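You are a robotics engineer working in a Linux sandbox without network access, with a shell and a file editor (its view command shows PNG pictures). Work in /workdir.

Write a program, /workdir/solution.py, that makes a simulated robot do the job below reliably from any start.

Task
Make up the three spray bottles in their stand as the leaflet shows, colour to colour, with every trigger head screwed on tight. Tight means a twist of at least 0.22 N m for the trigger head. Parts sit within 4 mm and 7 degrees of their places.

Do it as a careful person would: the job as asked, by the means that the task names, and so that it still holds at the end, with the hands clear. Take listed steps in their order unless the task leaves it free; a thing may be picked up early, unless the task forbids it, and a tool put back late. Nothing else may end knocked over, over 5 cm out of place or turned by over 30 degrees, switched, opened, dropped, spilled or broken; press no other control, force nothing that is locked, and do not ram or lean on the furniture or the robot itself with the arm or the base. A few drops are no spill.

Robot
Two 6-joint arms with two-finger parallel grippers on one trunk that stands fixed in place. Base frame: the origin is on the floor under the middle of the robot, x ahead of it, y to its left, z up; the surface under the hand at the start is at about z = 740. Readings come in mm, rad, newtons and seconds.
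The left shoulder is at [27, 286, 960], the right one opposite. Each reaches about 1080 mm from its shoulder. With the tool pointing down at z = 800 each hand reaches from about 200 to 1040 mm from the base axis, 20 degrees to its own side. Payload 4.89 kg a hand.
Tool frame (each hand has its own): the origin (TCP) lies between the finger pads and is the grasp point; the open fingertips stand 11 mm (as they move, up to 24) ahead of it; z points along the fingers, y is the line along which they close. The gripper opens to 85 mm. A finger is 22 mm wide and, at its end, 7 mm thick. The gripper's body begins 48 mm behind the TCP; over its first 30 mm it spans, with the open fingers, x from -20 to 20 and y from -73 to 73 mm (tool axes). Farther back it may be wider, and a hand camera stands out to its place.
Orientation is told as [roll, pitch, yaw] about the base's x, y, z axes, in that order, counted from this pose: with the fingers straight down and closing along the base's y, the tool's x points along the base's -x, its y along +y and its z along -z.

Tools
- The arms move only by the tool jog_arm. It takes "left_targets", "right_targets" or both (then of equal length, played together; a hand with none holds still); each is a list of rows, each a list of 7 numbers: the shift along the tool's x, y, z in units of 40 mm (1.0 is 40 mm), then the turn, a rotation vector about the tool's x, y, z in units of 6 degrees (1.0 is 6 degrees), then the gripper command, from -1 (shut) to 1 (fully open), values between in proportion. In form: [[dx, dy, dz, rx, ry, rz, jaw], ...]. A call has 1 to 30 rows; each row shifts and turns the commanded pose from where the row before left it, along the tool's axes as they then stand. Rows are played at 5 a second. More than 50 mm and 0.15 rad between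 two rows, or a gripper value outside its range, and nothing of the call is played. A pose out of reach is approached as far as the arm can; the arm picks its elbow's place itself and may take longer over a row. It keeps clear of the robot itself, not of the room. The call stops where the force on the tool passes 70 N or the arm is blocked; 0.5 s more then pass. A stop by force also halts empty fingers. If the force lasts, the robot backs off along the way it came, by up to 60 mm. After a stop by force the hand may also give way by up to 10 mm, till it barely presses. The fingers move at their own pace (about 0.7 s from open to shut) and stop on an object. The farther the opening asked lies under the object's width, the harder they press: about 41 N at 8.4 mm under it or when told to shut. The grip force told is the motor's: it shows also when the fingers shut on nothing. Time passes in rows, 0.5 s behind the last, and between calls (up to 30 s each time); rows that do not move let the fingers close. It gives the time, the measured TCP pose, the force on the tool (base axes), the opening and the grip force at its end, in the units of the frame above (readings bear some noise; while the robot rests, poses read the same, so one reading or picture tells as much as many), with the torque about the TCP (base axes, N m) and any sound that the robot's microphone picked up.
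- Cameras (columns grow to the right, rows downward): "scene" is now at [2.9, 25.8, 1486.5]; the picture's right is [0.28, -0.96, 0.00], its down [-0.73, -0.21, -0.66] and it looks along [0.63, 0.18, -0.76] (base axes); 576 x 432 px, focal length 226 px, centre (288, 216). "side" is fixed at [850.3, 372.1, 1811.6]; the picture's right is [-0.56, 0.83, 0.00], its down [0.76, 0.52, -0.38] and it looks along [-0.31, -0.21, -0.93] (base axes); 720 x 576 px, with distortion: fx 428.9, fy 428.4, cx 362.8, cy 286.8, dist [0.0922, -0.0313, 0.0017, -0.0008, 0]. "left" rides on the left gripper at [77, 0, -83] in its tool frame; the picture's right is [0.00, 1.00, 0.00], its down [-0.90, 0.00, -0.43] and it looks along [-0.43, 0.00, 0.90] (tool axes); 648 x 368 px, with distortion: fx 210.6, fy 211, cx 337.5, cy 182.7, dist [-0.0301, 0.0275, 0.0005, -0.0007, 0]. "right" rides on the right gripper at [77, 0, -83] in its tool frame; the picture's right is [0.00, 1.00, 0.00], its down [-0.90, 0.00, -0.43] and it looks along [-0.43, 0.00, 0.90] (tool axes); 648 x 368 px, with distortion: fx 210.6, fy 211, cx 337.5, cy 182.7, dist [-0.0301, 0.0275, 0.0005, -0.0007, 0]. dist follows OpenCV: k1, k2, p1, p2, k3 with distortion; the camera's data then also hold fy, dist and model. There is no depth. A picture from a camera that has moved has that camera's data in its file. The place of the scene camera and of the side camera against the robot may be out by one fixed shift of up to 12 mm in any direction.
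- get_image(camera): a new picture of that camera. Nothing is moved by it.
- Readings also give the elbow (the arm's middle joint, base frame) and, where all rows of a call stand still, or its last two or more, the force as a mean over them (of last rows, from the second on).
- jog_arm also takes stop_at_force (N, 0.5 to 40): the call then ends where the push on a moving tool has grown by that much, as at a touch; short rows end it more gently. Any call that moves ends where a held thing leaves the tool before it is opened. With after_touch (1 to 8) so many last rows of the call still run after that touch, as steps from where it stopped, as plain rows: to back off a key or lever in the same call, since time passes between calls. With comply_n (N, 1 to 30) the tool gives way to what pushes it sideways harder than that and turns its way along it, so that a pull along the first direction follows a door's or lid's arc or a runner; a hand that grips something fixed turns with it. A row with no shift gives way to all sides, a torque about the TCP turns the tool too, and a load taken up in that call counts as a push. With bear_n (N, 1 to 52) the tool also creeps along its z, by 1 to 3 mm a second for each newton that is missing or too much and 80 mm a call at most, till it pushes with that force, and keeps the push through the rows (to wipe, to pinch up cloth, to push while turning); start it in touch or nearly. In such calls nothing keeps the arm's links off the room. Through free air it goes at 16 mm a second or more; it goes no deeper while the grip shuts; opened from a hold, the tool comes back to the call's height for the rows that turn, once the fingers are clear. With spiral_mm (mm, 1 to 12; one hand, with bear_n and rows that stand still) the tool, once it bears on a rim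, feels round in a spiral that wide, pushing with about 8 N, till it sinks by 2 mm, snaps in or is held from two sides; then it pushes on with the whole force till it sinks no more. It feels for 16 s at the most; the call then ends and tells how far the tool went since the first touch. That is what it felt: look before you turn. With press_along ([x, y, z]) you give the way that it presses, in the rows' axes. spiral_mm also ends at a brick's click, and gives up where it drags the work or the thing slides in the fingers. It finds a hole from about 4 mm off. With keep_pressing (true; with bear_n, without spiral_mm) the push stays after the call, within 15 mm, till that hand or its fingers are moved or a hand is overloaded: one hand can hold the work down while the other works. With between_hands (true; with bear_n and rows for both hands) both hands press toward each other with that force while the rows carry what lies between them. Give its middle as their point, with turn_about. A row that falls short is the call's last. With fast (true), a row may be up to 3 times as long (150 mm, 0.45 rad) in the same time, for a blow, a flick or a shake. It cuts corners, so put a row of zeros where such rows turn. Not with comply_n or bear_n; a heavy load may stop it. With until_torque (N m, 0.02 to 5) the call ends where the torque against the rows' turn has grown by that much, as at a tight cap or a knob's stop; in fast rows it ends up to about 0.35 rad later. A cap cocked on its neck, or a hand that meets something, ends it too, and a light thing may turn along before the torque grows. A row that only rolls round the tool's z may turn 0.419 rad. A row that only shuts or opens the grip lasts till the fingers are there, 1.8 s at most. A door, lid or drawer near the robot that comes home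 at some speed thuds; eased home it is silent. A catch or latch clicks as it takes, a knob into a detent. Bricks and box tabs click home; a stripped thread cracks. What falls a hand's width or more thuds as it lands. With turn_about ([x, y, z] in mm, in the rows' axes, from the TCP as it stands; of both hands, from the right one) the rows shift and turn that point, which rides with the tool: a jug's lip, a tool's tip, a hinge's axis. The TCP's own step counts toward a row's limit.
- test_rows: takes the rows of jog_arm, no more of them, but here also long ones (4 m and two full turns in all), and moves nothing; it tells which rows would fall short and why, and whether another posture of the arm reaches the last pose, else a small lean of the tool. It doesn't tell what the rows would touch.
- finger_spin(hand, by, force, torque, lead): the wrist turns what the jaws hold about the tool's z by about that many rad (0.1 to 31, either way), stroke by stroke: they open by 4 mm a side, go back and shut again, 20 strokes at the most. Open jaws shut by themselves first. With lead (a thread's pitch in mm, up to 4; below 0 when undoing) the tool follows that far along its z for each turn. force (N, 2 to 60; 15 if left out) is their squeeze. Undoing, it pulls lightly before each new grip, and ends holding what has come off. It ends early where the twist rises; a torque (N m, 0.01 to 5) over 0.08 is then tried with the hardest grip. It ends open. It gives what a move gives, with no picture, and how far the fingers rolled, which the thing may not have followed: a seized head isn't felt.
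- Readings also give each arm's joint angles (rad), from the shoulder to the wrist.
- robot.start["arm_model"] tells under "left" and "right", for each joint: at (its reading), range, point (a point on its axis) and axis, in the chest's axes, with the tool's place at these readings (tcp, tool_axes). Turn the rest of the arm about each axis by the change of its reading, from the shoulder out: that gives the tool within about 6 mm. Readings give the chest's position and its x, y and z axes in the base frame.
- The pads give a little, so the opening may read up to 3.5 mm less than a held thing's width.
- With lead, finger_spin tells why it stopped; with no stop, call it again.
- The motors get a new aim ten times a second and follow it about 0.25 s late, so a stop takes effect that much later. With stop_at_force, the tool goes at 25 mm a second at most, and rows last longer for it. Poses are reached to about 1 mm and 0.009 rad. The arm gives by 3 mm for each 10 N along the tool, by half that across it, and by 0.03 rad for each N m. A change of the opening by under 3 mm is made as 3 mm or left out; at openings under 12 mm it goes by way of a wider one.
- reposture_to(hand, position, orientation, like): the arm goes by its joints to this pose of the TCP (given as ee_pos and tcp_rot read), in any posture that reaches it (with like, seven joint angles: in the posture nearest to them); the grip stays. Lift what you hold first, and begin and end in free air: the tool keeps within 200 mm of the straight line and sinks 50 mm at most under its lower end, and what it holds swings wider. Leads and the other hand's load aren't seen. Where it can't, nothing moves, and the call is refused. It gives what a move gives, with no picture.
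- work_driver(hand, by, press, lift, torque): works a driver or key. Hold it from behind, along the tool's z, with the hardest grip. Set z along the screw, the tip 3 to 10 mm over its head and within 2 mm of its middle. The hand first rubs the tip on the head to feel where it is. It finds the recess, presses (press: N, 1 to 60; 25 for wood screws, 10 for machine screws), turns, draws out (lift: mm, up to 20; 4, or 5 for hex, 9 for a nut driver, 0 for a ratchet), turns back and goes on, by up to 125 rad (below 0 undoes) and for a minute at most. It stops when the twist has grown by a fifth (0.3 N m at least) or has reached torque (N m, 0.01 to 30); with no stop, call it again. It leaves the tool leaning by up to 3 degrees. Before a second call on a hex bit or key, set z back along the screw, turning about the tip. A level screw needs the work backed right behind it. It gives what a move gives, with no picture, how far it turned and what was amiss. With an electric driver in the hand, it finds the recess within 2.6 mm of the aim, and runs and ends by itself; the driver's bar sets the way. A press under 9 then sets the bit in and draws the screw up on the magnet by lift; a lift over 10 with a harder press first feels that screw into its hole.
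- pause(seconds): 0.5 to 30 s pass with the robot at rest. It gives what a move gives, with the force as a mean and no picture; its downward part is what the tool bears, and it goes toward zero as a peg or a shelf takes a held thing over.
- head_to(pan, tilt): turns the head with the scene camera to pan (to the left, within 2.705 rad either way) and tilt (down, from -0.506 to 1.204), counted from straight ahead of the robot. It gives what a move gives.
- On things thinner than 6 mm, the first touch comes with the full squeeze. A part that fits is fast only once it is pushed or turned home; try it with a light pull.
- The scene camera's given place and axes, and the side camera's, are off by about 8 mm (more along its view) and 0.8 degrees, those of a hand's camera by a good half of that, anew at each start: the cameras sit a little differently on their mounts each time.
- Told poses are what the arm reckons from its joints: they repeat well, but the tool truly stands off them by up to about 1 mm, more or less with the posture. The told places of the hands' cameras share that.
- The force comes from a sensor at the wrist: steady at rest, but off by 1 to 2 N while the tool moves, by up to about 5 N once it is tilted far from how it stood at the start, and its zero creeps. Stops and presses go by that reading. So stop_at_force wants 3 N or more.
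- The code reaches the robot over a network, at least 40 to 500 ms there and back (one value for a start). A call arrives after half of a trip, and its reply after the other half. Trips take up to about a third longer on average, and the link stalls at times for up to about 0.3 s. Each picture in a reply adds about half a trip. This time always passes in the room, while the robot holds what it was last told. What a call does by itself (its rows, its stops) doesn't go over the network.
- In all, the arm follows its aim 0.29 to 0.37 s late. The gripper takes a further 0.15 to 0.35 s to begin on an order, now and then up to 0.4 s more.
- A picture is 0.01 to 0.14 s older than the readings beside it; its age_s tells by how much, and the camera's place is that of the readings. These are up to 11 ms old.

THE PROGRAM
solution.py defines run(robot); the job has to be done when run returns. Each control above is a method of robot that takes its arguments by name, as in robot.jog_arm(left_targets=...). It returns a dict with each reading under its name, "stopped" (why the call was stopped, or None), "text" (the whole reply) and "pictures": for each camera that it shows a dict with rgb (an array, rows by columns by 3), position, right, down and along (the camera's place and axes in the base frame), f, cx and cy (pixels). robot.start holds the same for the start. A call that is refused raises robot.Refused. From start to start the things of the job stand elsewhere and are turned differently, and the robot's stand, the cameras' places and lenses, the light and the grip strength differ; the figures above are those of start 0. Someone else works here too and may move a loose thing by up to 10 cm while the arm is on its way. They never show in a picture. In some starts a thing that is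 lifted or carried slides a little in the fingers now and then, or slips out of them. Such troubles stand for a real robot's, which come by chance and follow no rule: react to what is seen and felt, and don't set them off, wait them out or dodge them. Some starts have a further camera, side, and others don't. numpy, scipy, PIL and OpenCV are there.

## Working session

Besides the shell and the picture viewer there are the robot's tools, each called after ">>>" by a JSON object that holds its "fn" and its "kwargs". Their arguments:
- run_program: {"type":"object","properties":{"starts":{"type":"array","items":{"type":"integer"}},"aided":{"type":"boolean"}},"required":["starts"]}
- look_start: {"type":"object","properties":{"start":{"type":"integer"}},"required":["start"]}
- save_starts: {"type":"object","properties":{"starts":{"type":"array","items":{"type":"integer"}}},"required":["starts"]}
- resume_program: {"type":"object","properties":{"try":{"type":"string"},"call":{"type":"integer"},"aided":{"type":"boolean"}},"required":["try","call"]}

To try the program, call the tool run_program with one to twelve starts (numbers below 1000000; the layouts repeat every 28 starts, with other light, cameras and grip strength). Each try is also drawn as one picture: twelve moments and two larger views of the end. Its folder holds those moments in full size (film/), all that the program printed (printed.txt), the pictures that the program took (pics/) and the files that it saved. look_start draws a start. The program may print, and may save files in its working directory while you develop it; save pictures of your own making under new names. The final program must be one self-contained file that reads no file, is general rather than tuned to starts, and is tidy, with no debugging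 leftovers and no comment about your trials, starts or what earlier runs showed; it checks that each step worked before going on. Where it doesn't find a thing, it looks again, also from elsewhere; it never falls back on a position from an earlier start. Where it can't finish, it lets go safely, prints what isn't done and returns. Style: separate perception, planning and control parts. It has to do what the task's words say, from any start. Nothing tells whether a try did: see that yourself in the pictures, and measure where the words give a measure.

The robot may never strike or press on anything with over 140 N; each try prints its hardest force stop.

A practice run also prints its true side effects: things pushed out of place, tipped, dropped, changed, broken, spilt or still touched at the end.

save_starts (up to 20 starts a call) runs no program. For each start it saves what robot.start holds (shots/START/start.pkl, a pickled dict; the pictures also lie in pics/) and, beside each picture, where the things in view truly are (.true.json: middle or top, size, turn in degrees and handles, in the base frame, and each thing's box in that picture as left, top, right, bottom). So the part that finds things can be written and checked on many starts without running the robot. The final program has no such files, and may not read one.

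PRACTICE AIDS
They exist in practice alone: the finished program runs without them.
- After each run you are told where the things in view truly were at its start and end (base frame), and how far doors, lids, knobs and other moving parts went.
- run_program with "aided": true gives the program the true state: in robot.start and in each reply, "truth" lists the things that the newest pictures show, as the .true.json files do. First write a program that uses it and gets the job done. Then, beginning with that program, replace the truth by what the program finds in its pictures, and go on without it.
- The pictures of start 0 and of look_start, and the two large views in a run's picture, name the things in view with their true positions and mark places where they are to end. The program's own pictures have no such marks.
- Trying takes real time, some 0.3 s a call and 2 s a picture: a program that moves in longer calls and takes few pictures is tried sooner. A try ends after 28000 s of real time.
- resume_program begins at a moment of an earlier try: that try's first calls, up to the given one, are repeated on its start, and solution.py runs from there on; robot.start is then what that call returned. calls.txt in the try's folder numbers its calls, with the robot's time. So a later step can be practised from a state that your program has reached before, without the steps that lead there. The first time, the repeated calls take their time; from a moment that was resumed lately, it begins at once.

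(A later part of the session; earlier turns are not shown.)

```bash
cd /workdir/dev; cat p4_planning.py
```

```text
# ======================================================================================
# Planning
# ======================================================================================

class Kinematics:
    """Closed-form kinematics of one arm, elbow up and with the wrist as at the start."""

    def __init__(self, model, chest):
        joints = [0, 1, 3, 4, 5, 6]
        points = np.array(model["point"])[joints] + chest
        axes = np.array(model["axis"])[joints]
        normal = axes[1]
        self.base = points[0]
        self.limits = np.array(model["range"])[joints] + [0.06, -0.06]
        self.limits[2, 0] = 0.22
        self.limits[4] = 0.3, np.pi - 0.3
        self.upper, self.fore = (np.linalg.norm(np.cross(points[i + 1] - points[i], normal)) for i in (1, 2))
        self.wrist = np.linalg.norm(np.cross(points[4] - points[5], axes[5]))
        self.hand = abs((points[4] - chest - model["tcp"]) @ axes[5])
        self.offset = (points[4] - self.base) @ normal

    def solve(self, poses):
        """Joint angles for tool poses, and how far (rad) they stay inside their limits."""
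        along, across = poses[..., :3, 2], poses[..., :3, 1]
        centre = poses[..., :3, 3] - self.hand * along - self.base
        reach = np.sqrt(np.maximum(centre[..., 0] ** 2 + centre[..., 1] ** 2 - self.offset ** 2, 1.0))
        pan = np.arctan2(centre[..., 1], centre[..., 0]) - np.arctan2(self.offset, reach)
        out, normal = self.plane(pan)
        link = unit(np.cross(along, normal))
        link_out, link_up = (link * out).sum(-1), link[..., 2]
        far, high = reach - self.wrist * link_out, centre[..., 2] - self.wrist * link_up
        cosine = (far ** 2 + high ** 2 - self.upper ** 2 - self.fore ** 2) / (2 * self.upper * self.fore)
        elbow = np.arccos(np.clip(cosine, -1, 1))
        lift = np.arctan2(far, high) - np.arctan2(self.fore * np.sin(elbow), self.upper + self.fore * cosine)
        bend = lift + elbow - np.arctan2(-link_up, link_out)
        swing = np.arccos(np.clip((normal * along).sum(-1), -1, 1))
        level = np.cross(link, along)
        roll = np.arctan2((across * link).sum(-1), (across * level).sum(-1))
        joints = np.stack([pan, lift, elbow, bend, swing, roll], -1)
        slack = np.minimum(joints - self.limits[:, 0], self.limits[:, 1] - joints).min(-1)
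        return joints, np.where(reach > 1.0, slack, -1.0)

    @staticmethod
    def plane(pan):
        zero = np.zeros_like(pan)
        return np.stack([np.cos(pan), np.sin(pan), zero], -1), np.stack([-np.sin(pan), np.cos(pan), zero], -1)

    def forward(self, joints):
        """Tool poses for joint angles, and the elbow and wrist points on the way there."""
        pan, lift, elbow, bend, swing, roll = np.moveaxis(joints, -1, 0)
        out, normal = self.plane(pan)

        def ray(angle):
            return np.sin(angle)[..., None] * out + np.cos(angle)[..., None] * UP

        knee = self.base + self.upper * ray(lift)
        first = knee + self.fore * ray(lift + elbow)
        second = first + self.offset * normal
        link = ray(lift + elbow - bend + np.pi / 2)
        third = second + self.wrist * link
        along = np.cos(swing)[..., None] * normal + np.sin(swing)[..., None] * np.cross(normal, link)
        across = np.cos(roll)[..., None] * np.cross(link, along) + np.sin(roll)[..., None] * link
        poses = np.zeros(pan.shape + (4, 4))
        poses[..., :3, :] = np.stack([np.cross(across, along), across, along, third + self.hand * along], -1)
        poses[..., 3, 3] = 1
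        return poses, np.stack([knee, first, second, third], -2)

    def chain(self, pose):
        """The corners of the arm, from the shoulder to the tool, when the tool has this pose."""
        elbow, first, second, third = self.forward(self.solve(pose)[0])[1]
        aside = second - first
        return [self.base, self.base + aside, elbow + aside, elbow, first, second, third, pose[:3, 3]]


@functools.cache
def hand_spheres(opening):
    """Spheres that cover the hand, in the tool's frame: x, y, z, radius, and the room that each should have."""
    half, tip = opening / 2, fingertip(opening)
    finger = [(x, half + 3.5, tip - back, 3.7, 7) for x in (-7.5, 0, 7.5) for back in (3.6, 12, 24)]
    finger += [(x, half + 8.5, tip - back, 5.5, 7) for x in (-2.5, 2.5) for back in (9, 19, 30)]
    finger += [(-9, half + 10, tip - 45, 11, 10), (9, half + 10, tip - 45, 11, 10), (0, half + 22, tip - 48, 13, 10),
               (0, half / 2 + 40, tip / 2 - 66, 16, 12), (0, 54, -86, 19, 15), (0, 12, -90, 30, 15)]
    body = [(0, 0, z, 44, 20) for z in (-120, -155, -190, -225)]
    body += [(84, 0, -97, 30, 20), (50, 0, -110, 22, 20)] + [(-42, y, z, 16, 12) for y in (-8, 8) for z in (-92, -110)]
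    return np.vstack([finger, np.array(finger) * (1, -1, 1, 1, 1), body])


def segment_distances(points, start, end):
    run = end - start
    share = np.clip(((points - start) * run).sum(-1, keepdims=True) / (run ** 2).sum(-1, keepdims=True), 0, 1)
    return np.linalg.norm(points - start - share * run, axis=-1)


class Grip:
    """A way to pinch a part across the z axis of a frame in it, with the tool's poses in the part's frame that do it.

    The tool leans from that axis toward each azimuth, with the pads' lowest corner at the frame's origin.
    """

    def __init__(self, frame, width, opening, squeeze, azimuths, leans, cost=0.0, deepest=-9, seating=True):
        self.width, self.opening, self.squeeze, self.seating = width, opening, squeeze, seating
        poses = []
        for azimuth, lean in itertools.product(azimuths, leans):
            side = -1 if lean < 0 else 1
            corner = max(np.interp(abs(lean), (0, 15, 30, 45, 60, 90), (11, 5, 3, 0, -3, -9)), deepest)
            poses.append(frame @ turn(z=azimuth) @ shift(side * corner)
                         @ turn(y=180 + lean) @ shift(side * 11, 0, -fingertip(width)))
        self.poses = np.array(poses)
        self.leans = np.round([180 - tilt_of(pose) for pose in poses])
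        self.costs = cost + self.leans / 40


ALL_ROUND = range(0, 360, 15)
STEEP = (0, 15, -15, 30, -30)
FLAT = (45, -45, 60, -60, 75, -75)
SIDEWAYS = (62, -62, 73, -73, 85, -85, 103, -103)
GRIPS = {
    "bottle": [Grip(shift(z=143), 26.5, 48, 12, ALL_ROUND, STEEP + FLAT),
               Grip(shift(z=143), 26.5, 36, 12, ALL_ROUND, STEEP + FLAT, cost=2),
               *[Grip(frame, width, width + 19, width - 6, azimuths, FLAT[2:], cost=6)
                 for frame in (shift(z=75), shift(z=35) @ turn(x=180)) for width, azimuths in ((43, (0, 180)), (65, (90, 270)))]],
    "collar": [Grip(shift(z=-2.8), 43, 58, 33, ALL_ROUND, STEEP + (60,)),
               Grip(shift(z=-2.8), 43, 51, 33, ALL_ROUND, STEEP + (60,), cost=2)],
    "tube": [Grip(shift(z=163.8), 10, 20, 4, ALL_ROUND, STEEP),
             Grip(shift(z=163), 10, 20, 4, ALL_ROUND, FLAT[:4], cost=3, deepest=1)],
    "head": [Grip(shift(z=34.5), 28, 50, 14, (90, 270), STEEP),
             Grip(shift(z=34.5), 28, 39, 14, (90, 270), STEEP, cost=2),
             Grip(shift(z=2.5), 34, 45, 24, (0, 180), SIDEWAYS),
             Grip(shift(z=2.5), 34, 41, 24, (0, 180), SIDEWAYS, cost=2),
             Grip(shift(z=2.5), 34, 42, 24, (-15, 15, 165, 195), SIDEWAYS, cost=2),
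             *[Grip(shift(-side * 8, 7, 33.3) @ turn(y=side * 90), 67, 80, 57, (90, 270), STEEP, cost=2, seating=False)
               for side in (1, -1)]]}
SEATING_LEAN = {"bottle": 30, "collar": 30, "tube": 60, "head": 105}
LIFTS = {"bottle": 35, "collar": 30, "tube": 55, "head": 40}
HOVERS = {"bottle": 47, "collar": 44, "tube": 172, "head": 40}
STAND_OFF = 80
PARKING = {"left": tool_pose((380, 760, 1150)), "right": tool_pose((380, -700, 1150))}
TRIPLET = np.array([shift(), shift(0, 35, 0), shift(30, 17, 14)])


@dataclasses.dataclass
class Move:
    """How an arm takes a part and where it puts it: on its seat, or on the table if the seat is None."""
    arm: object
    part: Part
    grip: Grip
    grasp: np.ndarray
    lift: np.ndarray
    target: np.ndarray
    seat: Part
    cost: float
    origin: np.ndarray = None

    @property
    def spheres(self):
        """Spheres that cover the hand and the part in it."""
        points = apply(inverse(self.grasp), self.part.shape.skin(12))
        return np.vstack([hand_spheres(self.grip.width), np.c_[points, np.zeros(len(points)), np.full(len(points), 12)]])

    @property
    def hover(self):
        return (HOVERS if self.seat else LIFTS)[self.part.kind]


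class Space:
    """The free space over the table. Whatever isn't a part is taken to be solid down to the table.

    While one arm works, the other one is taken to be parked.
    """

    def __init__(self, scene, arms):
        self.scene, self.clutter, self.columns = scene, None, None
        self.parked = {arm: other.kinematics.chain(PARKING[other.side]) for arm, other in itertools.permutations(arms)}

    def obstacles(self, without):
        scene = self.scene
        if scene.clutter is not self.clutter:
            self.clutter = scene.clutter
            tops = self.clutter[np.argsort(-self.clutter[:, 2]), :3]
            tops = tops[np.unique(np.round(tops[:, :2] / 3), axis=0, return_index=True)[1]]
            columns = np.vstack([tops[tops[:, 2] - depth > TABLE] - depth * UP for depth in range(0, 300, 7)])
            self.columns = cKDTree(columns[scene.apart(columns, 5)], balanced_tree=False)
        skins = [apply(part.pose, part.shape.skin(4)) for part in scene.parts if part is not without and part.pose is not None]
        return [self.columns, cKDTree(np.vstack(skins), balanced_tree=False)]

    @staticmethod
    def distances(obstacles, points, farthest):
        return np.minimum.reduce([tree.query(points, distance_upper_bound=farthest)[0] for tree in obstacles])

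    def room(self, obstacles, arm, joints, spheres):
        """For each posture and each sphere of hand, load and wrist: its room (mm), and what it should have."""
        poses, links = arm.kinematics.forward(joints)
        elbow, first, second, third = np.moveaxis(links, 1, 0)
        wrist = np.stack([third, second, first, (first + second) / 2, 0.8 * first + 0.2 * elbow, 0.6 * first + 0.4 * elbow], 1)
        centres = np.concatenate([np.einsum("nij,kj->nki", poses[:, :3, :3], spheres[:, :3]) + poses[:, None, :3, 3], wrist], 1)
        radii, wanted = np.r_[spheres[:, 3], 65, 65, 65, 55, 55, 55], np.r_[spheres[:, 4], [25] * 6]
        room = np.empty(centres.shape[:2])
        for small, farthest in (radii < 20, 52), (radii >= 20, 100):
            room[:, small] = self.distances(obstacles, centres[:, small], farthest) - radii[small]
        over_table = centres[..., 2] - TABLE - radii
        room = np.minimum(room, np.where(radii > 15, over_table, 5 * (over_table - 1)))
        base, aside, parked = arm.kinematics.base, second - first, self.parked[arm]
        hand = np.flatnonzero((spheres[:, 3] > 15) & (spheres[:, 2] > -160))
        bulky = np.flatnonzero(radii[:len(spheres) + 2] > 15)
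        capsules = [(elbow, first, 44, hand), (base + aside, elbow + aside, 58, bulky), (base, base + aside, 66, bulky),
                    (base, base * (1, 1, 0), 85, bulky), (UP, 1500 * UP, 110, bulky)]
        capsules += [(start, end, 80, np.flatnonzero(radii > 25)) for start, end in zip(parked, parked[1:])]
        for start, end, radius, which in capsules:
            reach = segment_distances(centres[:, which], start[..., None, :], end[..., None, :])
            room[:, which] = np.minimum(room[:, which], reach - radius - np.minimum(radii[which], 50))
        return np.minimum(room, 30), wanted


class Planner:
    """Chooses grasps, places, viewpoints and routes that keep clear of what the scene holds."""

    def __init__(self, scene, arms):
        self.scene, self.arms, self.space = scene, arms, Space(scene, arms)
        self.shunned = []

    def shun(self, pose):
        """Makes poses like one that didn't work out dearer."""
        self.shunned.append(pose)

    def price(self, obstacles, arm, stations, spheres):
        """What it costs to pass each list of tool poses: nothing with room to spare, infinity if it can't be done."""
        joints, slack = arm.kinematics.solve(stations)
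        slack = np.where(np.ptp(joints[..., 5], axis=1) < 2, slack.min(1), -1)
        costs = np.full(len(stations), np.inf)
        low = stations[..., 2, 3] - 200 * stations[..., 2, 2] < TABLE + 45
        able = np.flatnonzero((slack > 0) & ~low.any(1))
        if len(able):
            room, wanted = self.space.room(obstacles, arm, joints[able].reshape(-1, 6), spheres)
            room = room.reshape(len(able), stations.shape[1], -1).min(1)
            crowding = (np.maximum(1 - room / wanted, 0) ** 2).sum(1) + 8 * np.maximum(1 - room.min(1) / 2, 0) ** 2
            costs[able] = np.where(room.min(1) > -2, crowding + 3 * np.maximum(1 - slack[able] / 0.3, 0) ** 2, np.inf)
        for pose in self.shunned:
            near = np.linalg.norm(stations[..., :3, 3] - pose[:3, 3], axis=-1) < 25
            costs += 6 * (near & ((stations[..., :3, :3] * pose[:3, :3]).sum((-1, -2)) > 2.85)).any(1)
        return costs

    def price_handling(self, obstacles, arm, grip, tools, rises):
        """The cost of the open hand's way to each of these tool poses, and of the shut hand's way up."""
        ways = np.array([shift(z=-back) for back in (0, 10, 25, 50, STAND_OFF)])
        costs = self.price(obstacles, arm, tools[:, None] @ ways, hand_spheres(grip.opening))
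        able = np.isfinite(costs)
        steps = np.vstack([np.linspace(a, b, 3) for a, b in zip([np.zeros(3), *rises], rises)])
        raised = np.array([shift(*step) for step in steps]) @ tools[able, None]
        costs[able] += self.price(obstacles, arm, raised, hand_spheres(grip.width)) / 2
        return costs

    def way_out(self, obstacles, part, pose):
        """The shifts that bring a part clear: straight up, or first along its axis from under something."""
        rise, along = LIFTS[part.kind] * UP, pose[:3, 2] * (1, 1, 0)
        ways = [[rise]] + [[6 * UP, 6 * UP + far * along, rise + far * along] for far in (-50, 50, -100, 100)]
        skin = apply(pose, part.shape.skin(6))
        skin = skin[skin[:, 2] > pose[2, 3] + 45] if part.kind == "tube" and tilt_of(pose) < 20 else skin

        def crowding(way):
            steps = np.vstack([np.linspace(a, b, 5)[1:] for a, b in zip([np.zeros(3), *way], way)])
            return (self.space.distances(obstacles, skin + steps[:, None], 4) < 3).sum() + 25 * len(way)

        return np.array(min(ways, key=crowding))

    def moves(self, part, pose, targets, seat):
        """Ways to bring a part from this pose to each of the targets, the cheapest first."""
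        obstacles = self.space.obstacles(part)
        lift, hover = self.way_out(obstacles, part, pose), (HOVERS if seat else LIFTS)[part.kind]
        steepest = 0 if part.seat else SEATING_LEAN[part.kind] if seat else 180
        best = {}
        for arm, grip in itertools.product(self.arms, GRIPS[part.kind]):
            usable = np.flatnonzero(grip.leans <= steepest)
            if not len(usable) or (seat and not grip.seating):
                continue
            picks = grip.costs[usable] + self.price_handling(obstacles, arm, grip, pose @ grip.poses[usable], lift)
            order = np.argsort(picks)
            pairs = [(index, target) for index in order[np.isfinite(picks[order])] for target in range(len(targets))]
            if not pairs or picks.min() > 3 + min((move.cost for move in best.values()), default=np.inf):
                continue
            index, target = np.array(pairs).T
            tools = targets[target] @ grip.poses[usable[index]]
            joints, slack = arm.kinematics.solve(tools)
            travel = np.abs(joints - arm.kinematics.solve(pose @ grip.poses[usable[index]])[0]).sum(1) / 8
            realigning = 0.04 * target * (part.kind == "head" and seat is not None)
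            hopeful = np.where((slack > 0) & (tools[:, 2, 2] < 0.3), picks[index] + travel + realigning, np.inf)
            tried = np.argsort(hopeful)[:min(np.isfinite(hopeful).sum(), 600)]
            if len(tried):
                costs = hopeful[tried] + self.price_handling(obstacles, arm, grip, tools[tried], [hover * UP])
                for cost, k in zip(costs, tried):
                    place = tuple(apply(targets[target[k]], part.shape.middle).round(-1))
                    if cost < (best[place].cost if place in best else np.inf):
                        best[place] = Move(arm, part, grip, grip.poses[usable[index[k]]], lift, targets[target[k]], seat, cost)
        return sorted(best.values(), key=lambda move: move.cost)

    def places(self, part, pose, tilt):
        """Poses on bare spots of the table in which a part has room, with this tilt."""
        rests = np.array(resting(part.shape, tilt, range(0, 360, 20), height=0))
        obstacles = self.space.obstacles(part)
        spots = self.scene.spots[self.scene.spots[:, 2] > (42 if part.kind == "bottle" else 32)]
        room = self.space.distances(obstacles, np.c_[spots[:, :2], np.full(len(spots), TABLE + 40)], 130)
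        merit = np.minimum(room, 130) + np.minimum(spots[:, 2], 60) - np.linalg.norm(spots[:, :2] - pose[:2, 3], axis=1) / 6
        chosen = []
        for spot in spots[np.argsort(-merit), :2]:
            if len(chosen) < 14 and all(np.linalg.norm(spot - other) > 60 for other in chosen):
                chosen.append(spot)
        poses = np.array([shift(*spot) @ rest for spot in chosen for rest in rests]).reshape(-1, 4, 4)
        skin = part.shape.skin(12)
        return poses[[self.space.distances(obstacles, apply(place, skin), 15).min() > 14 for place in poses]]

    def next_move(self, part, pose, seat, targets, stops=2):
        """The first move on a part's way to its seat. A part that lies is first stood up, or pulled into the open."""
        upright = tilt_of(pose) < 30
        options = self.moves(part, pose, targets, seat)[:1] if upright or part.kind in ("tube", "head") else []
        attitude = shift(*-pose[:3, 3]) @ pose
        for left, tilt in enumerate([turn(), attitude][:min(stops, 1 if upright else 2)]):
            if part.kind != "tube" and not part.seat and not any(option.cost < 12 for option in options):
                for move in self.moves(part, pose, self.places(part, pose, tilt), None)[:6]:
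                    onward = self.next_move(part, move.target, seat, targets, left)
                    if onward:
                        options.append(dataclasses.replace(move, cost=move.cost + onward.cost + 2))
                        break
        return min(options, key=lambda move: move.cost, default=None)

    def viewpoint(self, point, distance, arms, spheres, subject=None, toward=UP):
        """An arm and three tool poses from which its camera has a free sight of a point."""
        sight = np.array([-0.30, 0, 0.954])
        poses = np.array([tool_pose(point, yaw, pitch, roll) @ shift(*-((77, 0, -83) + sight * distance * scale))
                          for yaw in range(0, 360, 30) for pitch in (-30, -15, 0, 15, 30) for roll in (-25, 0, 25)
                          for scale in (1, 1.4)])
        lines = np.einsum("nij,j->ni", poses[:, :3, :3], -sight)
        rays = point + lines[:, None] * np.arange(40, distance, 12)[:, None]
        hidden = np.maximum(1 - self.space.distances(self.space.obstacles(subject), rays, 25).min(1) / 25, 0)
        costs = 10 * hidden ** 2 + 8 * (1 - lines @ unit(toward)) + np.tile((0, 3), len(poses) // 2)
        obstacles, options = self.space.obstacles(None), []
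        for arm in arms:
            travel = np.abs(arm.kinematics.solve(poses)[0] - arm.kinematics.solve(arm.pose)[0]).sum(1) / 6
            total = costs + travel + self.price(obstacles, arm, poses[:, None] @ TRIPLET, spheres + (0, 0, 0, 0, 20))
            options.append((total.min(), arm, poses[total.argmin()] @ TRIPLET))
        cost, arm, triplet = min(options, key=lambda option: option[0])
        return (arm, triplet) if np.isfinite(cost) else None

    @staticmethod
    def twist_room(arm, sense):
        """How many degrees the upright hand can still turn; a sense of -1 is clockwise from above."""
        roll = arm.kinematics.solve(arm.pose)[0][5]
        direction = np.sign(wrap(arm.kinematics.solve(arm.pose @ turn(z=-sense))[0][5] - roll, 2 * np.pi))
        return (arm.kinematics.limits[5, 1] - direction * roll) / DEG

    def peek(self, move, hover):
        """A tool pose near the hovering one from which the camera sees past the held part."""
        poses = np.array([shift(z=rise) @ hover @ shift(x, y) for x, y in ((-30, 50), (-30, -50), (0, 40), (0, -40), (0, 0))
                          for rise in (25, 0)])
        costs = self.price(self.space.obstacles(move.part), move.arm, poses[:, None], move.spheres)
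        return poses[np.argmin(costs + np.arange(len(poses)) // 4)]

    def route(self, arm, start, goal, spheres, carried=None):
        """Tool poses that lead to a goal; None if there is no room. If need be, they leave or arrive along the tool's z."""
        obstacles = self.space.obstacles(carried)
        for leave, arrive in (0, 0), (0, 90), (90, 0), (90, 90), (160, 160):
            ends = np.array([start, start @ shift(z=-leave), goal @ shift(z=-arrive), goal])
            if not leave + arrive or arm.kinematics.solve(ends[1:3])[1].min() > 0:
                poses = self.arch(obstacles, arm, ends, spheres)
                if poses is not None:
                    return self.in_rows(poses)
        return None

    def arch(self, obstacles, arm, ends, spheres):
        """Tool poses through four given ones, with the joints turning evenly: up from the second, down to the third."""
        kinematics, best = arm.kinematics, (np.inf, None)
        fixed = kinematics.solve(ends)[0]
        for height in ends[1:3, 2, 3].min() + np.array([0, 40, 80, 120, 170, 220, 280, 340, 400]):
            keys = [*fixed[:2], *(self.raised(kinematics, end, height) for end in ends[1:3]), *fixed[2:]]
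            joints = np.vstack([np.linspace(a, b, int((np.abs(b - a) / (1, 1, 1, 2, 2, 4)).max() / 0.012) + 2)
                                for a, b in zip(keys, keys[1:])])
            poses = kinematics.forward(joints)[0]
            room = self.space.room(obstacles, arm, joints, spheres)[0]
            way = np.r_[0, np.cumsum(np.linalg.norm(np.diff(poses[:, :3, 3], axis=0), axis=1))][:, None]
            wanted = np.minimum(np.minimum(room[0] + 0.2 * way, room[-1] + 0.2 * (way[-1] - way)), 29)
            lack = np.linalg.norm(np.maximum(wanted - room, 0).max(0) * np.where(room.min(0) < 10, 3, 1))
            if lack < 0.9 * best[0] and (room > np.minimum(wanted, 4) - 2.5).all():
                best = lack, poses
            if best[0] < 6:
                break
        return best[1]

    @staticmethod
    def raised(kinematics, pose, height):
        """The joint angles that hold the tool at this height over a pose, drawn in if that is out of reach."""
        inward, rise = unit((kinematics.base - pose[:3, 3]) * (1, 1, 0)), max(height - pose[2, 3], 0)
        poses = np.array([shift(*(share * rise * UP + pull * inward)) @ pose
                          for share in (1, 0.5) for pull in range(0, 2 * int(rise) + 1, 20)] + [pose])
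        joints, slack = kinematics.solve(poses)
        alike = np.abs(joints - joints[-1]).max(1) < 2
        return joints[np.argmax(np.r_[(slack > 0)[:-1], True] & alike)]

    @staticmethod
    def in_rows(poses):
        """Fewer poses along the same path, about one row's length apart."""
        steps = [max(np.divide(gap(a, b), (40, 7))) for a, b in zip(poses, poses[1:])]
        lengths = np.r_[0, np.cumsum(steps)]
        stations = np.interp(np.linspace(0, lengths[-1], int(lengths[-1]) + 2)[1:], lengths, np.arange(len(poses)))
        return [blend(poses[int(k)], poses[min(int(k) + 1, len(poses) - 1)], k % 1) for k in stations]
```

```bash
cd /workdir/dev; cat p5_control.py; cat wrap.py ck.py rp.py
```

```text
# ======================================================================================
# Control
# ======================================================================================

class Trouble(Exception):
    """A step didn't work out; it may be taken again."""


class Blocked(Trouble):
    """A hand can't get somewhere."""


class Failure(Exception):
    """The job can't be finished."""


class Arm:
    """One arm with its gripper and camera: it follows poses, and keeps its latest readings."""

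    def __init__(self, robot, side):
        self.robot, self.side = robot, side
        self.kinematics = Kinematics(robot.start["arm_model"][side], np.array(robot.start["chest position"]))
        self.camera = Camera(robot.start["pictures"][side])
        self.asked = 85.0
        self.note(robot.start)
        self.idle = self.force, self.torque

    def note(self, reply):
        place, angles, self.opening, self.force, self.torque = (
            np.array(reply[f"{self.side}_{name}"], float) for name in ("ee_pos", "tcp_rot", "opening", "ft_force", "ft_torque"))
        self.pose = tool_pose(place, *angles[::-1] / DEG)
        self.stopped = reply.get("stopped")

    def view(self):
        picture = self.robot.get_image(camera=self.side)["pictures"][self.side]
        view = View(self.camera, picture, self.pose, float(self.opening))
        self.pose = view.tool
        return view

    def views(self, poses):
        """A picture from each of these poses, which lie close together."""
        views = []
        for pose in poses:
            if not self.is_at(pose, 1.5, 0.5):
                self.follow([pose])
            views.append(self.view())
        return views

    def rows(self, poses):
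        """The rows that make the steps from each of these poses to the next."""
        return [[*map(float, np.r_[(inverse(a) @ b)[:3, 3] / 40, rotation_between(a, b) / 6]), min(self.asked / 42.5 - 1, 1.0)]
                for a, b in zip(poses, poses[1:])]

    def jog(self, poses, **options):
        self.note(self.robot.jog_arm(**{f"{self.side}_targets": self.rows(poses)}, **options))

    def can_follow(self, path):
        """Whether the robot finds this path in reach and clear of itself."""
        poses = [path[k] for k in np.unique(np.linspace(0, len(path) - 1, 30).round().astype(int))]
        try:
            return "fall short" not in self.robot.test_rows(**{f"{self.side}_targets": self.rows([self.pose, *poses])})["text"]
        except self.robot.Refused:
            return True

    def follow(self, path, **options):
        """Goes through these poses on straight lines. Tells whether it has arrived."""
        poses = []
        for a, b in zip([self.pose, *path], path):
            count = int(max(np.divide(gap(a, b), (46, 8)))) + 1
            poses += [blend(a, b, (k + 1) / count) for k in range(count)]
        for first in range(0, len(poses), 30):
            batch = poses[first:first + 30]
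            self.jog([self.pose, *batch], **options)
            if not self.stopped and not self.is_at(batch[-1], 3, 1.5) and self.is_at(batch[-1], 40, 8):
                self.jog([self.pose, batch[-1]], **options)
            if self.stopped or not self.is_at(batch[-1], 5, 2):
                return False
        return True

    def is_at(self, pose, millimetres, degrees):
        return all(np.less(gap(self.pose, pose), (millimetres, degrees)))

    def feel_to(self, goal, force=5.0):
        """Goes straight to a goal, slowly at first and at last, till it touches something. Gives the way left."""
        start, length = self.pose, max(gap(self.pose, goal)[0], 0.1)
        stations = np.linspace(0, length, int(length / 2.3) + 2)[1:]
        stations = stations[(stations < 30) | (stations > length - 22)]
        self.follow([blend(start, goal, station / length) for station in stations], stop_at_force=force)
        return gap(self.pose, goal)[0]

    def rise(self, height):
        return self.follow([shift(z=height) @ self.pose])

    def set_opening(self, width):
        if width != self.asked:
            self.asked, self.idle = width, (self.force, self.torque)
            self.jog([self.pose, self.pose])

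    @property
    def load(self):
        """The force from what the fingers have shut on."""
        return self.force - self.idle[0]

    @property
    def twisting(self):
        """The clockwise torque on what the fingers have shut on."""
        return self.torque[2] - self.idle[1][2]

    def holds(self, grip):
        return self.opening > grip.squeeze + 2.5 and abs(self.opening - grip.width) < 5


# ---- development wrapper (not part of the final program)
import pickle, time, traceback, builtins, os, glob
np.set_printoptions(suppress=True, linewidth=200, precision=2)
_KEY = {'stand': 'bottle stand', 'collar': 'warning collar', 'tube': 'dip tube', 'head': 'trigger head', 'red': 'washroom refill bottle', 'blue': 'glass refill bottle', 'green': 'counter refill bottle'}
class _D: lines = []; log = []; truth = []; t = 0; echo = False; n = 0
def dbg(*a):
    s = '%d %.0f ' % (_D.n, _D.t) + ' '.join(str(x) for x in a); _D.lines.append(s)
    if _D.echo: builtins.print(s)
def print(*a): dbg('!!', *a); builtins.print(_D.n, *a)
class Rec:
    def __init__(s, robot):
        s.robot, s.start, s.Refused = robot, robot.start, robot.Refused
        _D.log.append(('start', {}, robot.start))
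    def __getattr__(s, name):
        def call(**kw):
            try: r = getattr(s.robot, name)(**kw)
            except s.Refused as e:
                _D.log.append((name, kw, str(e))); dbg('REFUSED', name, e); raise
            q = dict(r); q['pictures'] = {k: {a: b for a, b in p.items() if a != 'rgb'} for k, p in (r.get('pictures') or {}).items()}
            _D.log.append((name, kw, q)); _D.t = r.get('t', _D.t); _D.n += 1
            if name == 'get_image': _D.truth = r.get('truth') or []
            if name == 'test_rows' and 'fall short' in r['text']: dbg('test_rows', r['text'][:220].replace('\n', ' '))
            if name == 'jog_arm':
                side = 'left' if 'left_targets' in kw else 'right'; o = {k: v for k, v in kw.items() if 'targets' not in k and k != 'press_along'}
                if r['stopped'] or r.get('heard') or 'spiral_mm' in o:
                    dbg('  jog', side[0], len(kw[side + '_targets']), o, r[side + '_ee_pos'], 'yaw %.1f' % np.degrees(r[side + '_tcp_rot'][2]), 'F', r[side + '_ft_force'], 'Tz', r[side + '_ft_torque'][2], 'o', r[side + '_opening'], (r['stopped'] or '')[:60], r.get('heard') or '')
            return r
        return call
def _err(part, pose):
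    T = [t for t in _D.truth if t['name'] == _KEY.get(part.kind, _KEY.get(part.colour))]
    if pose is None: return 'None'
    m = apply(pose, part.shape.middle); s = '%s y%.0f t%.0f' % (m.round(1), yaw_of(pose), tilt_of(pose))
    if T:
        t = min(T, key=lambda t: np.linalg.norm(m - t['centre'])); s += ' err %s (y%.0f t%.0f)' % ((m - t['centre']).round(1), t['yaw'], t['tilt'])
    return s
def _hook(cls, name, after=None, before=None):
    f = getattr(cls, name)
    def g(*a, **k):
        if before: before(*a, **k)
        r = f(*a, **k)
        try:
            if after: after(r, *a, **k)
        except Exception as e: dbg('hook failed', name, e)
        return r
    setattr(cls, name, g)
_fit = fit; _marks = []
def fit(*a, **k):
    r = _fit(*a, **k); _marks.append(r[1]); return r
_clear = lambda *a, **k: _marks.clear()
_mk = lambda: ' '.join('%.2f' % m for m in (_marks if len(_marks) < 5 else [_marks[0], max(_marks)])) + (' (%d fits)' % len(_marks) if len(_marks) > 4 else '')
_hook(Scene, 'look_closely', lambda r, s, p, t: dbg('close', p.name, r, _mk(), _err(p, p.pose)), _clear)
_hook(Scene, 'still_there', lambda r, s, p, v, e: dbg(' still', r, _mk(), _err(p, p.pose)), _clear)
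_hook(Scene, 'sight_seat', lambda r, s, p, v: dbg(' seat', p.name, r, _mk(), _err(p, p.pose)), _clear)
_hook(Scene, 'sits', lambda r, s, p, t, v: dbg(' sits', r, _mk(), _err(p, t)), _clear)
_hook(Scene, 'take_in', lambda r, s, *a: dbg('take_in', 'missing', [p.name for p in s.parts if p.pose is None], len(s.clutter)))
_hook(Job, 'read_stand', lambda r, s: dbg('stand', s.pockets, _err(s.scene.stand, s.scene.stand.pose)))
_hook(Job, 'take', None, lambda s, m, v: dbg('PICK', m.part.name, m.arm.side, 'g%d L%.0f cost %.1f' % (GRIPS[m.part.kind].index(m.grip), 180 - tilt_of(m.grasp), m.cost), '->', m.seat.name if m.seat else m.target[:2, 3].round(), 'SLIDE' * (len(m.lift) > 1)))
_hook(Job, 'put', lambda r, s, m: dbg(' put', 'o %.1f' % m.arm.opening, 'rel target', ((m.arm.pose @ inverse(m.grasp))[:3, 3] - m.target[:3, 3]).round(1)))
_hook(Job, 'find', None, lambda s, p: dbg('FIND', p.name, p.last_seen.round()))
_hook(Job, 'twist', lambda r, s, m, a, *k, **o: dbg('  twist %.1f yaw %.1f turned %.1f Tz %.3f F %s dz %.1f o %.1f' % (a, yaw_of(m.part.pose), m.part.turned, m.arm.twisting, m.arm.load, (m.arm.pose @ inverse(m.grasp))[2, 3] - m.part.pose[2, 3], m.arm.opening)))
_hook(Job, 'screw_on', lambda r, s, m: dbg('SCREWED', m.part.name, 'turned %.1f' % m.part.turned, m.part.done, _err(m.part, m.part.pose)))
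_hook(Job, 'set_on_anew', None, lambda s, m, a: dbg(' ANEW %.1f' % a))
def _checkpoint(s, part, seat):
    sc = s.scene; ix = lambda p: None if p is None else sc.parts.index(p)
    parts = [{k: (ix(v) if k == 'seat' else v) for k, v in vars(p).items() if k != 'shape'} for p in sc.parts]
    cams = {k: (a.camera.correction, a.camera.gain, a.camera.mount, a.asked) for k, a in s.arms.items()}
    pickle.dump((parts, sc.clutter.astype(np.float32), sc.spots, cams, s.planner.shunned, s.pockets, s.working and s.working.side), open('ck_%d.pkl' % _D.n, 'wb'))
    dbg('CK', part.name)
def _restore(s, f):
    sc = s.scene; parts, c, sc.spots, cams, s.planner.shunned, s.pockets, *_, w = pickle.load(open(f, 'rb')); sc.clutter = c.astype(float)
    for p, q in zip(sc.parts, parts): vars(p).update(q); p.seat = None if p.seat is None else sc.parts[p.seat]
    for k, a in s.arms.items(): a.camera.correction, a.camera.gain, a.camera.mount, a.asked = cams[k]
    s.working = s.arms.get(w)
_hook(Job, 'advance', None, _checkpoint)
_held, _rm = held_grasp, read_marks
def held_grasp(part, grasp, views, *a):
    _marks.clear(); r = _held(part, grasp, views, *a)
    dbg(' held', _mk(), 'd %s %s %s' % ((inverse(r) @ grasp)[:3, 3].round(1), rotation_between(r, grasp).round(1), _err(part, views[-1].tool @ inverse(r)))); return r
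def read_marks(*a):
    r = _rm(*a); dbg('marks', r[1], '%.1f' % r[2]); return r
_run = run
def run(robot):
    t = time.time()
    if robot.start.get('t', 1) > 0.5:
        name, n = open('/workdir/dev/resume.txt').read().split(); d = '/workdir/runs/' + name; _D.n = int(n)
        log = pickle.load(open(d + '/log.pkl', 'rb')); robot.start = log[0][2]
        now = [e[2] for e in log[1:] if not isinstance(e[2], str)][:_D.n]; now = next(r for r in now[::-1] if 'left_ee_pos' in r)
        def again(s):
            _restore(s, '%s/ck_%s.pkl' % (d, n))
            for a in s.arms.values(): a.note(now)
        Job.survey, Job.read_stand = again, lambda s: None
    try: _run(Rec(robot))
    except Exception: print(''.join(l[:130] + '\n' for l in traceback.format_exc().split('\n') if '~' not in l and '^' not in l)[-700:])
    finally:
        builtins.print('calls', _D.n, 'robot s', round(_D.t), 'real s', round(time.time() - t))
        if not _D.echo:
            open('dbg.txt', 'w').write('\n'.join(_D.lines) + '\n'); pickle.dump(_D.log, open('log.pkl', 'wb'))
from rp import *
class FakeRobot:
    def __init__(s,start): s.start=start; s.Refused=RuntimeError
def job_at(run,n):
    L=Log(run); j=Job(FakeRobot(L.start)); sc=j.scene
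    parts,c,sc.spots,cams,j.planner.shunned,j.pockets,*_,w=pickle.load(open(f'{L.dir}/ck_{n}.pkl','rb')); sc.clutter=c.astype(float)
    for p,q in zip(sc.parts,parts): vars(p).update(q); p.seat=None if p.seat is None else sc.parts[p.seat]
    now=next(e[2] for e in L.calls[n-1::-1] if 'left_ee_pos' in e[2])
    for k,a in j.arms.items(): a.camera.correction,a.camera.gain,a.camera.mount,a.asked=cams[k]; a.note(now)
    j.working=j.arms.get(w); return j,L
def md(m):
    if m is None: return 'NONE'
    return '%s g%d L%d c%.1f%s%s'%(m.arm.side[0],GRIPS[m.part.kind].index(m.grip),180-tilt_of(m.grasp),m.cost,' ->%s'%m.target[:2,3].round().astype(int) if not m.seat else '',' SLIDE' if len(m.lift)>1 else '')
def why(j,arm,start,goal,spheres,carried=None):
    P=j.planner; obstacles,K=P.space.obstacles(carried),arm.kinematics; lowest=min(start[2,3],goal[2,3])
    print('start',start[:3,3],K.solve(start),'goal',goal[:3,3],K.solve(goal))
    for height in lowest+np.array([0,80,170,280,400]):
        keys=[K.solve(start)[0],P.raised(K,start,height),P.raised(K,goal,height),K.solve(goal)[0]]
        seg=[np.linspace(a,b,int((np.abs(b-a)/(1,1,1,2,2,4)).max()/0.012)+2) for a,b in zip(keys,keys[1:])]; joints=np.vstack(seg)
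        poses=K.forward(joints)[0]; room=P.space.room(obstacles,arm,joints,spheres)[0]
        way=np.r_[0,np.cumsum(np.linalg.norm(np.diff(poses[:,:3,3],axis=0),axis=1))][:,None]
        wanted=np.minimum(np.minimum(room[0]+0.2*way,room[-1]+0.2*(way[-1]-way)),29); m=room-np.minimum(wanted,4)+2.5; i,k=np.unravel_index(m.argmin(),m.shape)
        print(' h %.0f'%height,[len(s) for s in seg],'worst %.1f at %d'%(m.min(),i),poses[i,:3,3],'sphere',spheres[k] if k<len(spheres) else 'wrist%d'%(k-len(spheres)),'room %.1f'%room[i,k])
from lib import *
class Log:
    def __init__(s,run):
        s.dir=glob.glob(f'/workdir/runs/{run}*')[0]; s.log=pickle.load(open(s.dir+'/log.pkl','rb')); s.start=s.log[0][2]
        s.calls=[e for e in s.log[1:] if not isinstance(e[2],str)]
        files=sorted((f for f in glob.glob(s.dir+'/pics/*.png') if not os.path.basename(f).startswith('000_')),key=lambda f:int(os.path.basename(f).split('_')[0]))
        s.pics=[n+1 for n,e in enumerate(s.calls) if e[0]=='get_image']; s.files=dict(zip(s.pics,files)); assert len(files)==len(s.pics),(len(files),len(s.pics))
        s.cams={k:Camera(s.start['pictures'][k]) for k in ('left','right')}; f=s.dir+'/cal.pkl'
        if os.path.exists(f):
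            for k,x in pickle.load(open(f,'rb')).items(): s.cams[k].correction,s.cams[k].gain,s.cams[k].mount=x
        else:
            for k,c in s.cams.items():
                N=[n for n in s.pics if s.calls[n-1][1]['camera']==k][:3*len(SURVEY[k])]; c.calibrate([s.view(n) for i,n in enumerate(N) if i%3<2])
            pickle.dump({k:(c.correction,c.gain,c.mount) for k,c in s.cams.items()},open(f,'wb'))
    def view(s,n):
        n=max(k for k in s.pics if k<=n); name,kw,r=s.calls[n-1]; side=kw['camera']; p=dict(r['pictures'][side]); p['rgb']=cv2.imread(s.files[n])[:,:,::-1].copy()
        q=next(e[2] for e in s.calls[n-1::-1] if side+'_ee_pos' in e[2])
        v=View(s.cams[side],p,tool_pose(q[side+'_ee_pos'],*np.degrees(q[side+'_tcp_rot'])[::-1]),q[side+'_opening']); v.truth=r.get('truth') or []; v.n=n; return v
    def views(s,a,b): return [s.view(n) for n in s.pics if a<=n<=b]
KEY = {'stand': 'bottle stand', 'collar': 'warning collar', 'tube': 'dip tube', 'head': 'trigger head', 'red': 'washroom refill bottle', 'blue': 'glass refill bottle', 'green': 'counter refill bottle'}
def true_pose(v,key,shape,near=None):
    T=[t for t in v.truth if t['name']==KEY[key]]; t=min(T,key=lambda t:np.linalg.norm(np.subtract(t['centre'],v.tool[:3,3] if near is None else near)))
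    return shift(*t['centre'])@turn(z=t['yaw'])@shift(*-shape.middle)
def full(v,things=(),s=1.0,gain=1.0):
    im=cv2.resize((np.clip(v.rgb*gain*.8,0,1)**.8*255).astype(np.uint8),None,fx=s,fy=s,interpolation=cv2.INTER_CUBIC)
    for shape,pose in things:
        c=contour(shape,pose,v,spacing=5/s)
        if c is not None:
            for q in (c[1]+.5)*s-.5: cv2.circle(im,tuple((q*16).astype(int)),12,(255,0,255),-1,cv2.LINE_AA,4)
    return im
```

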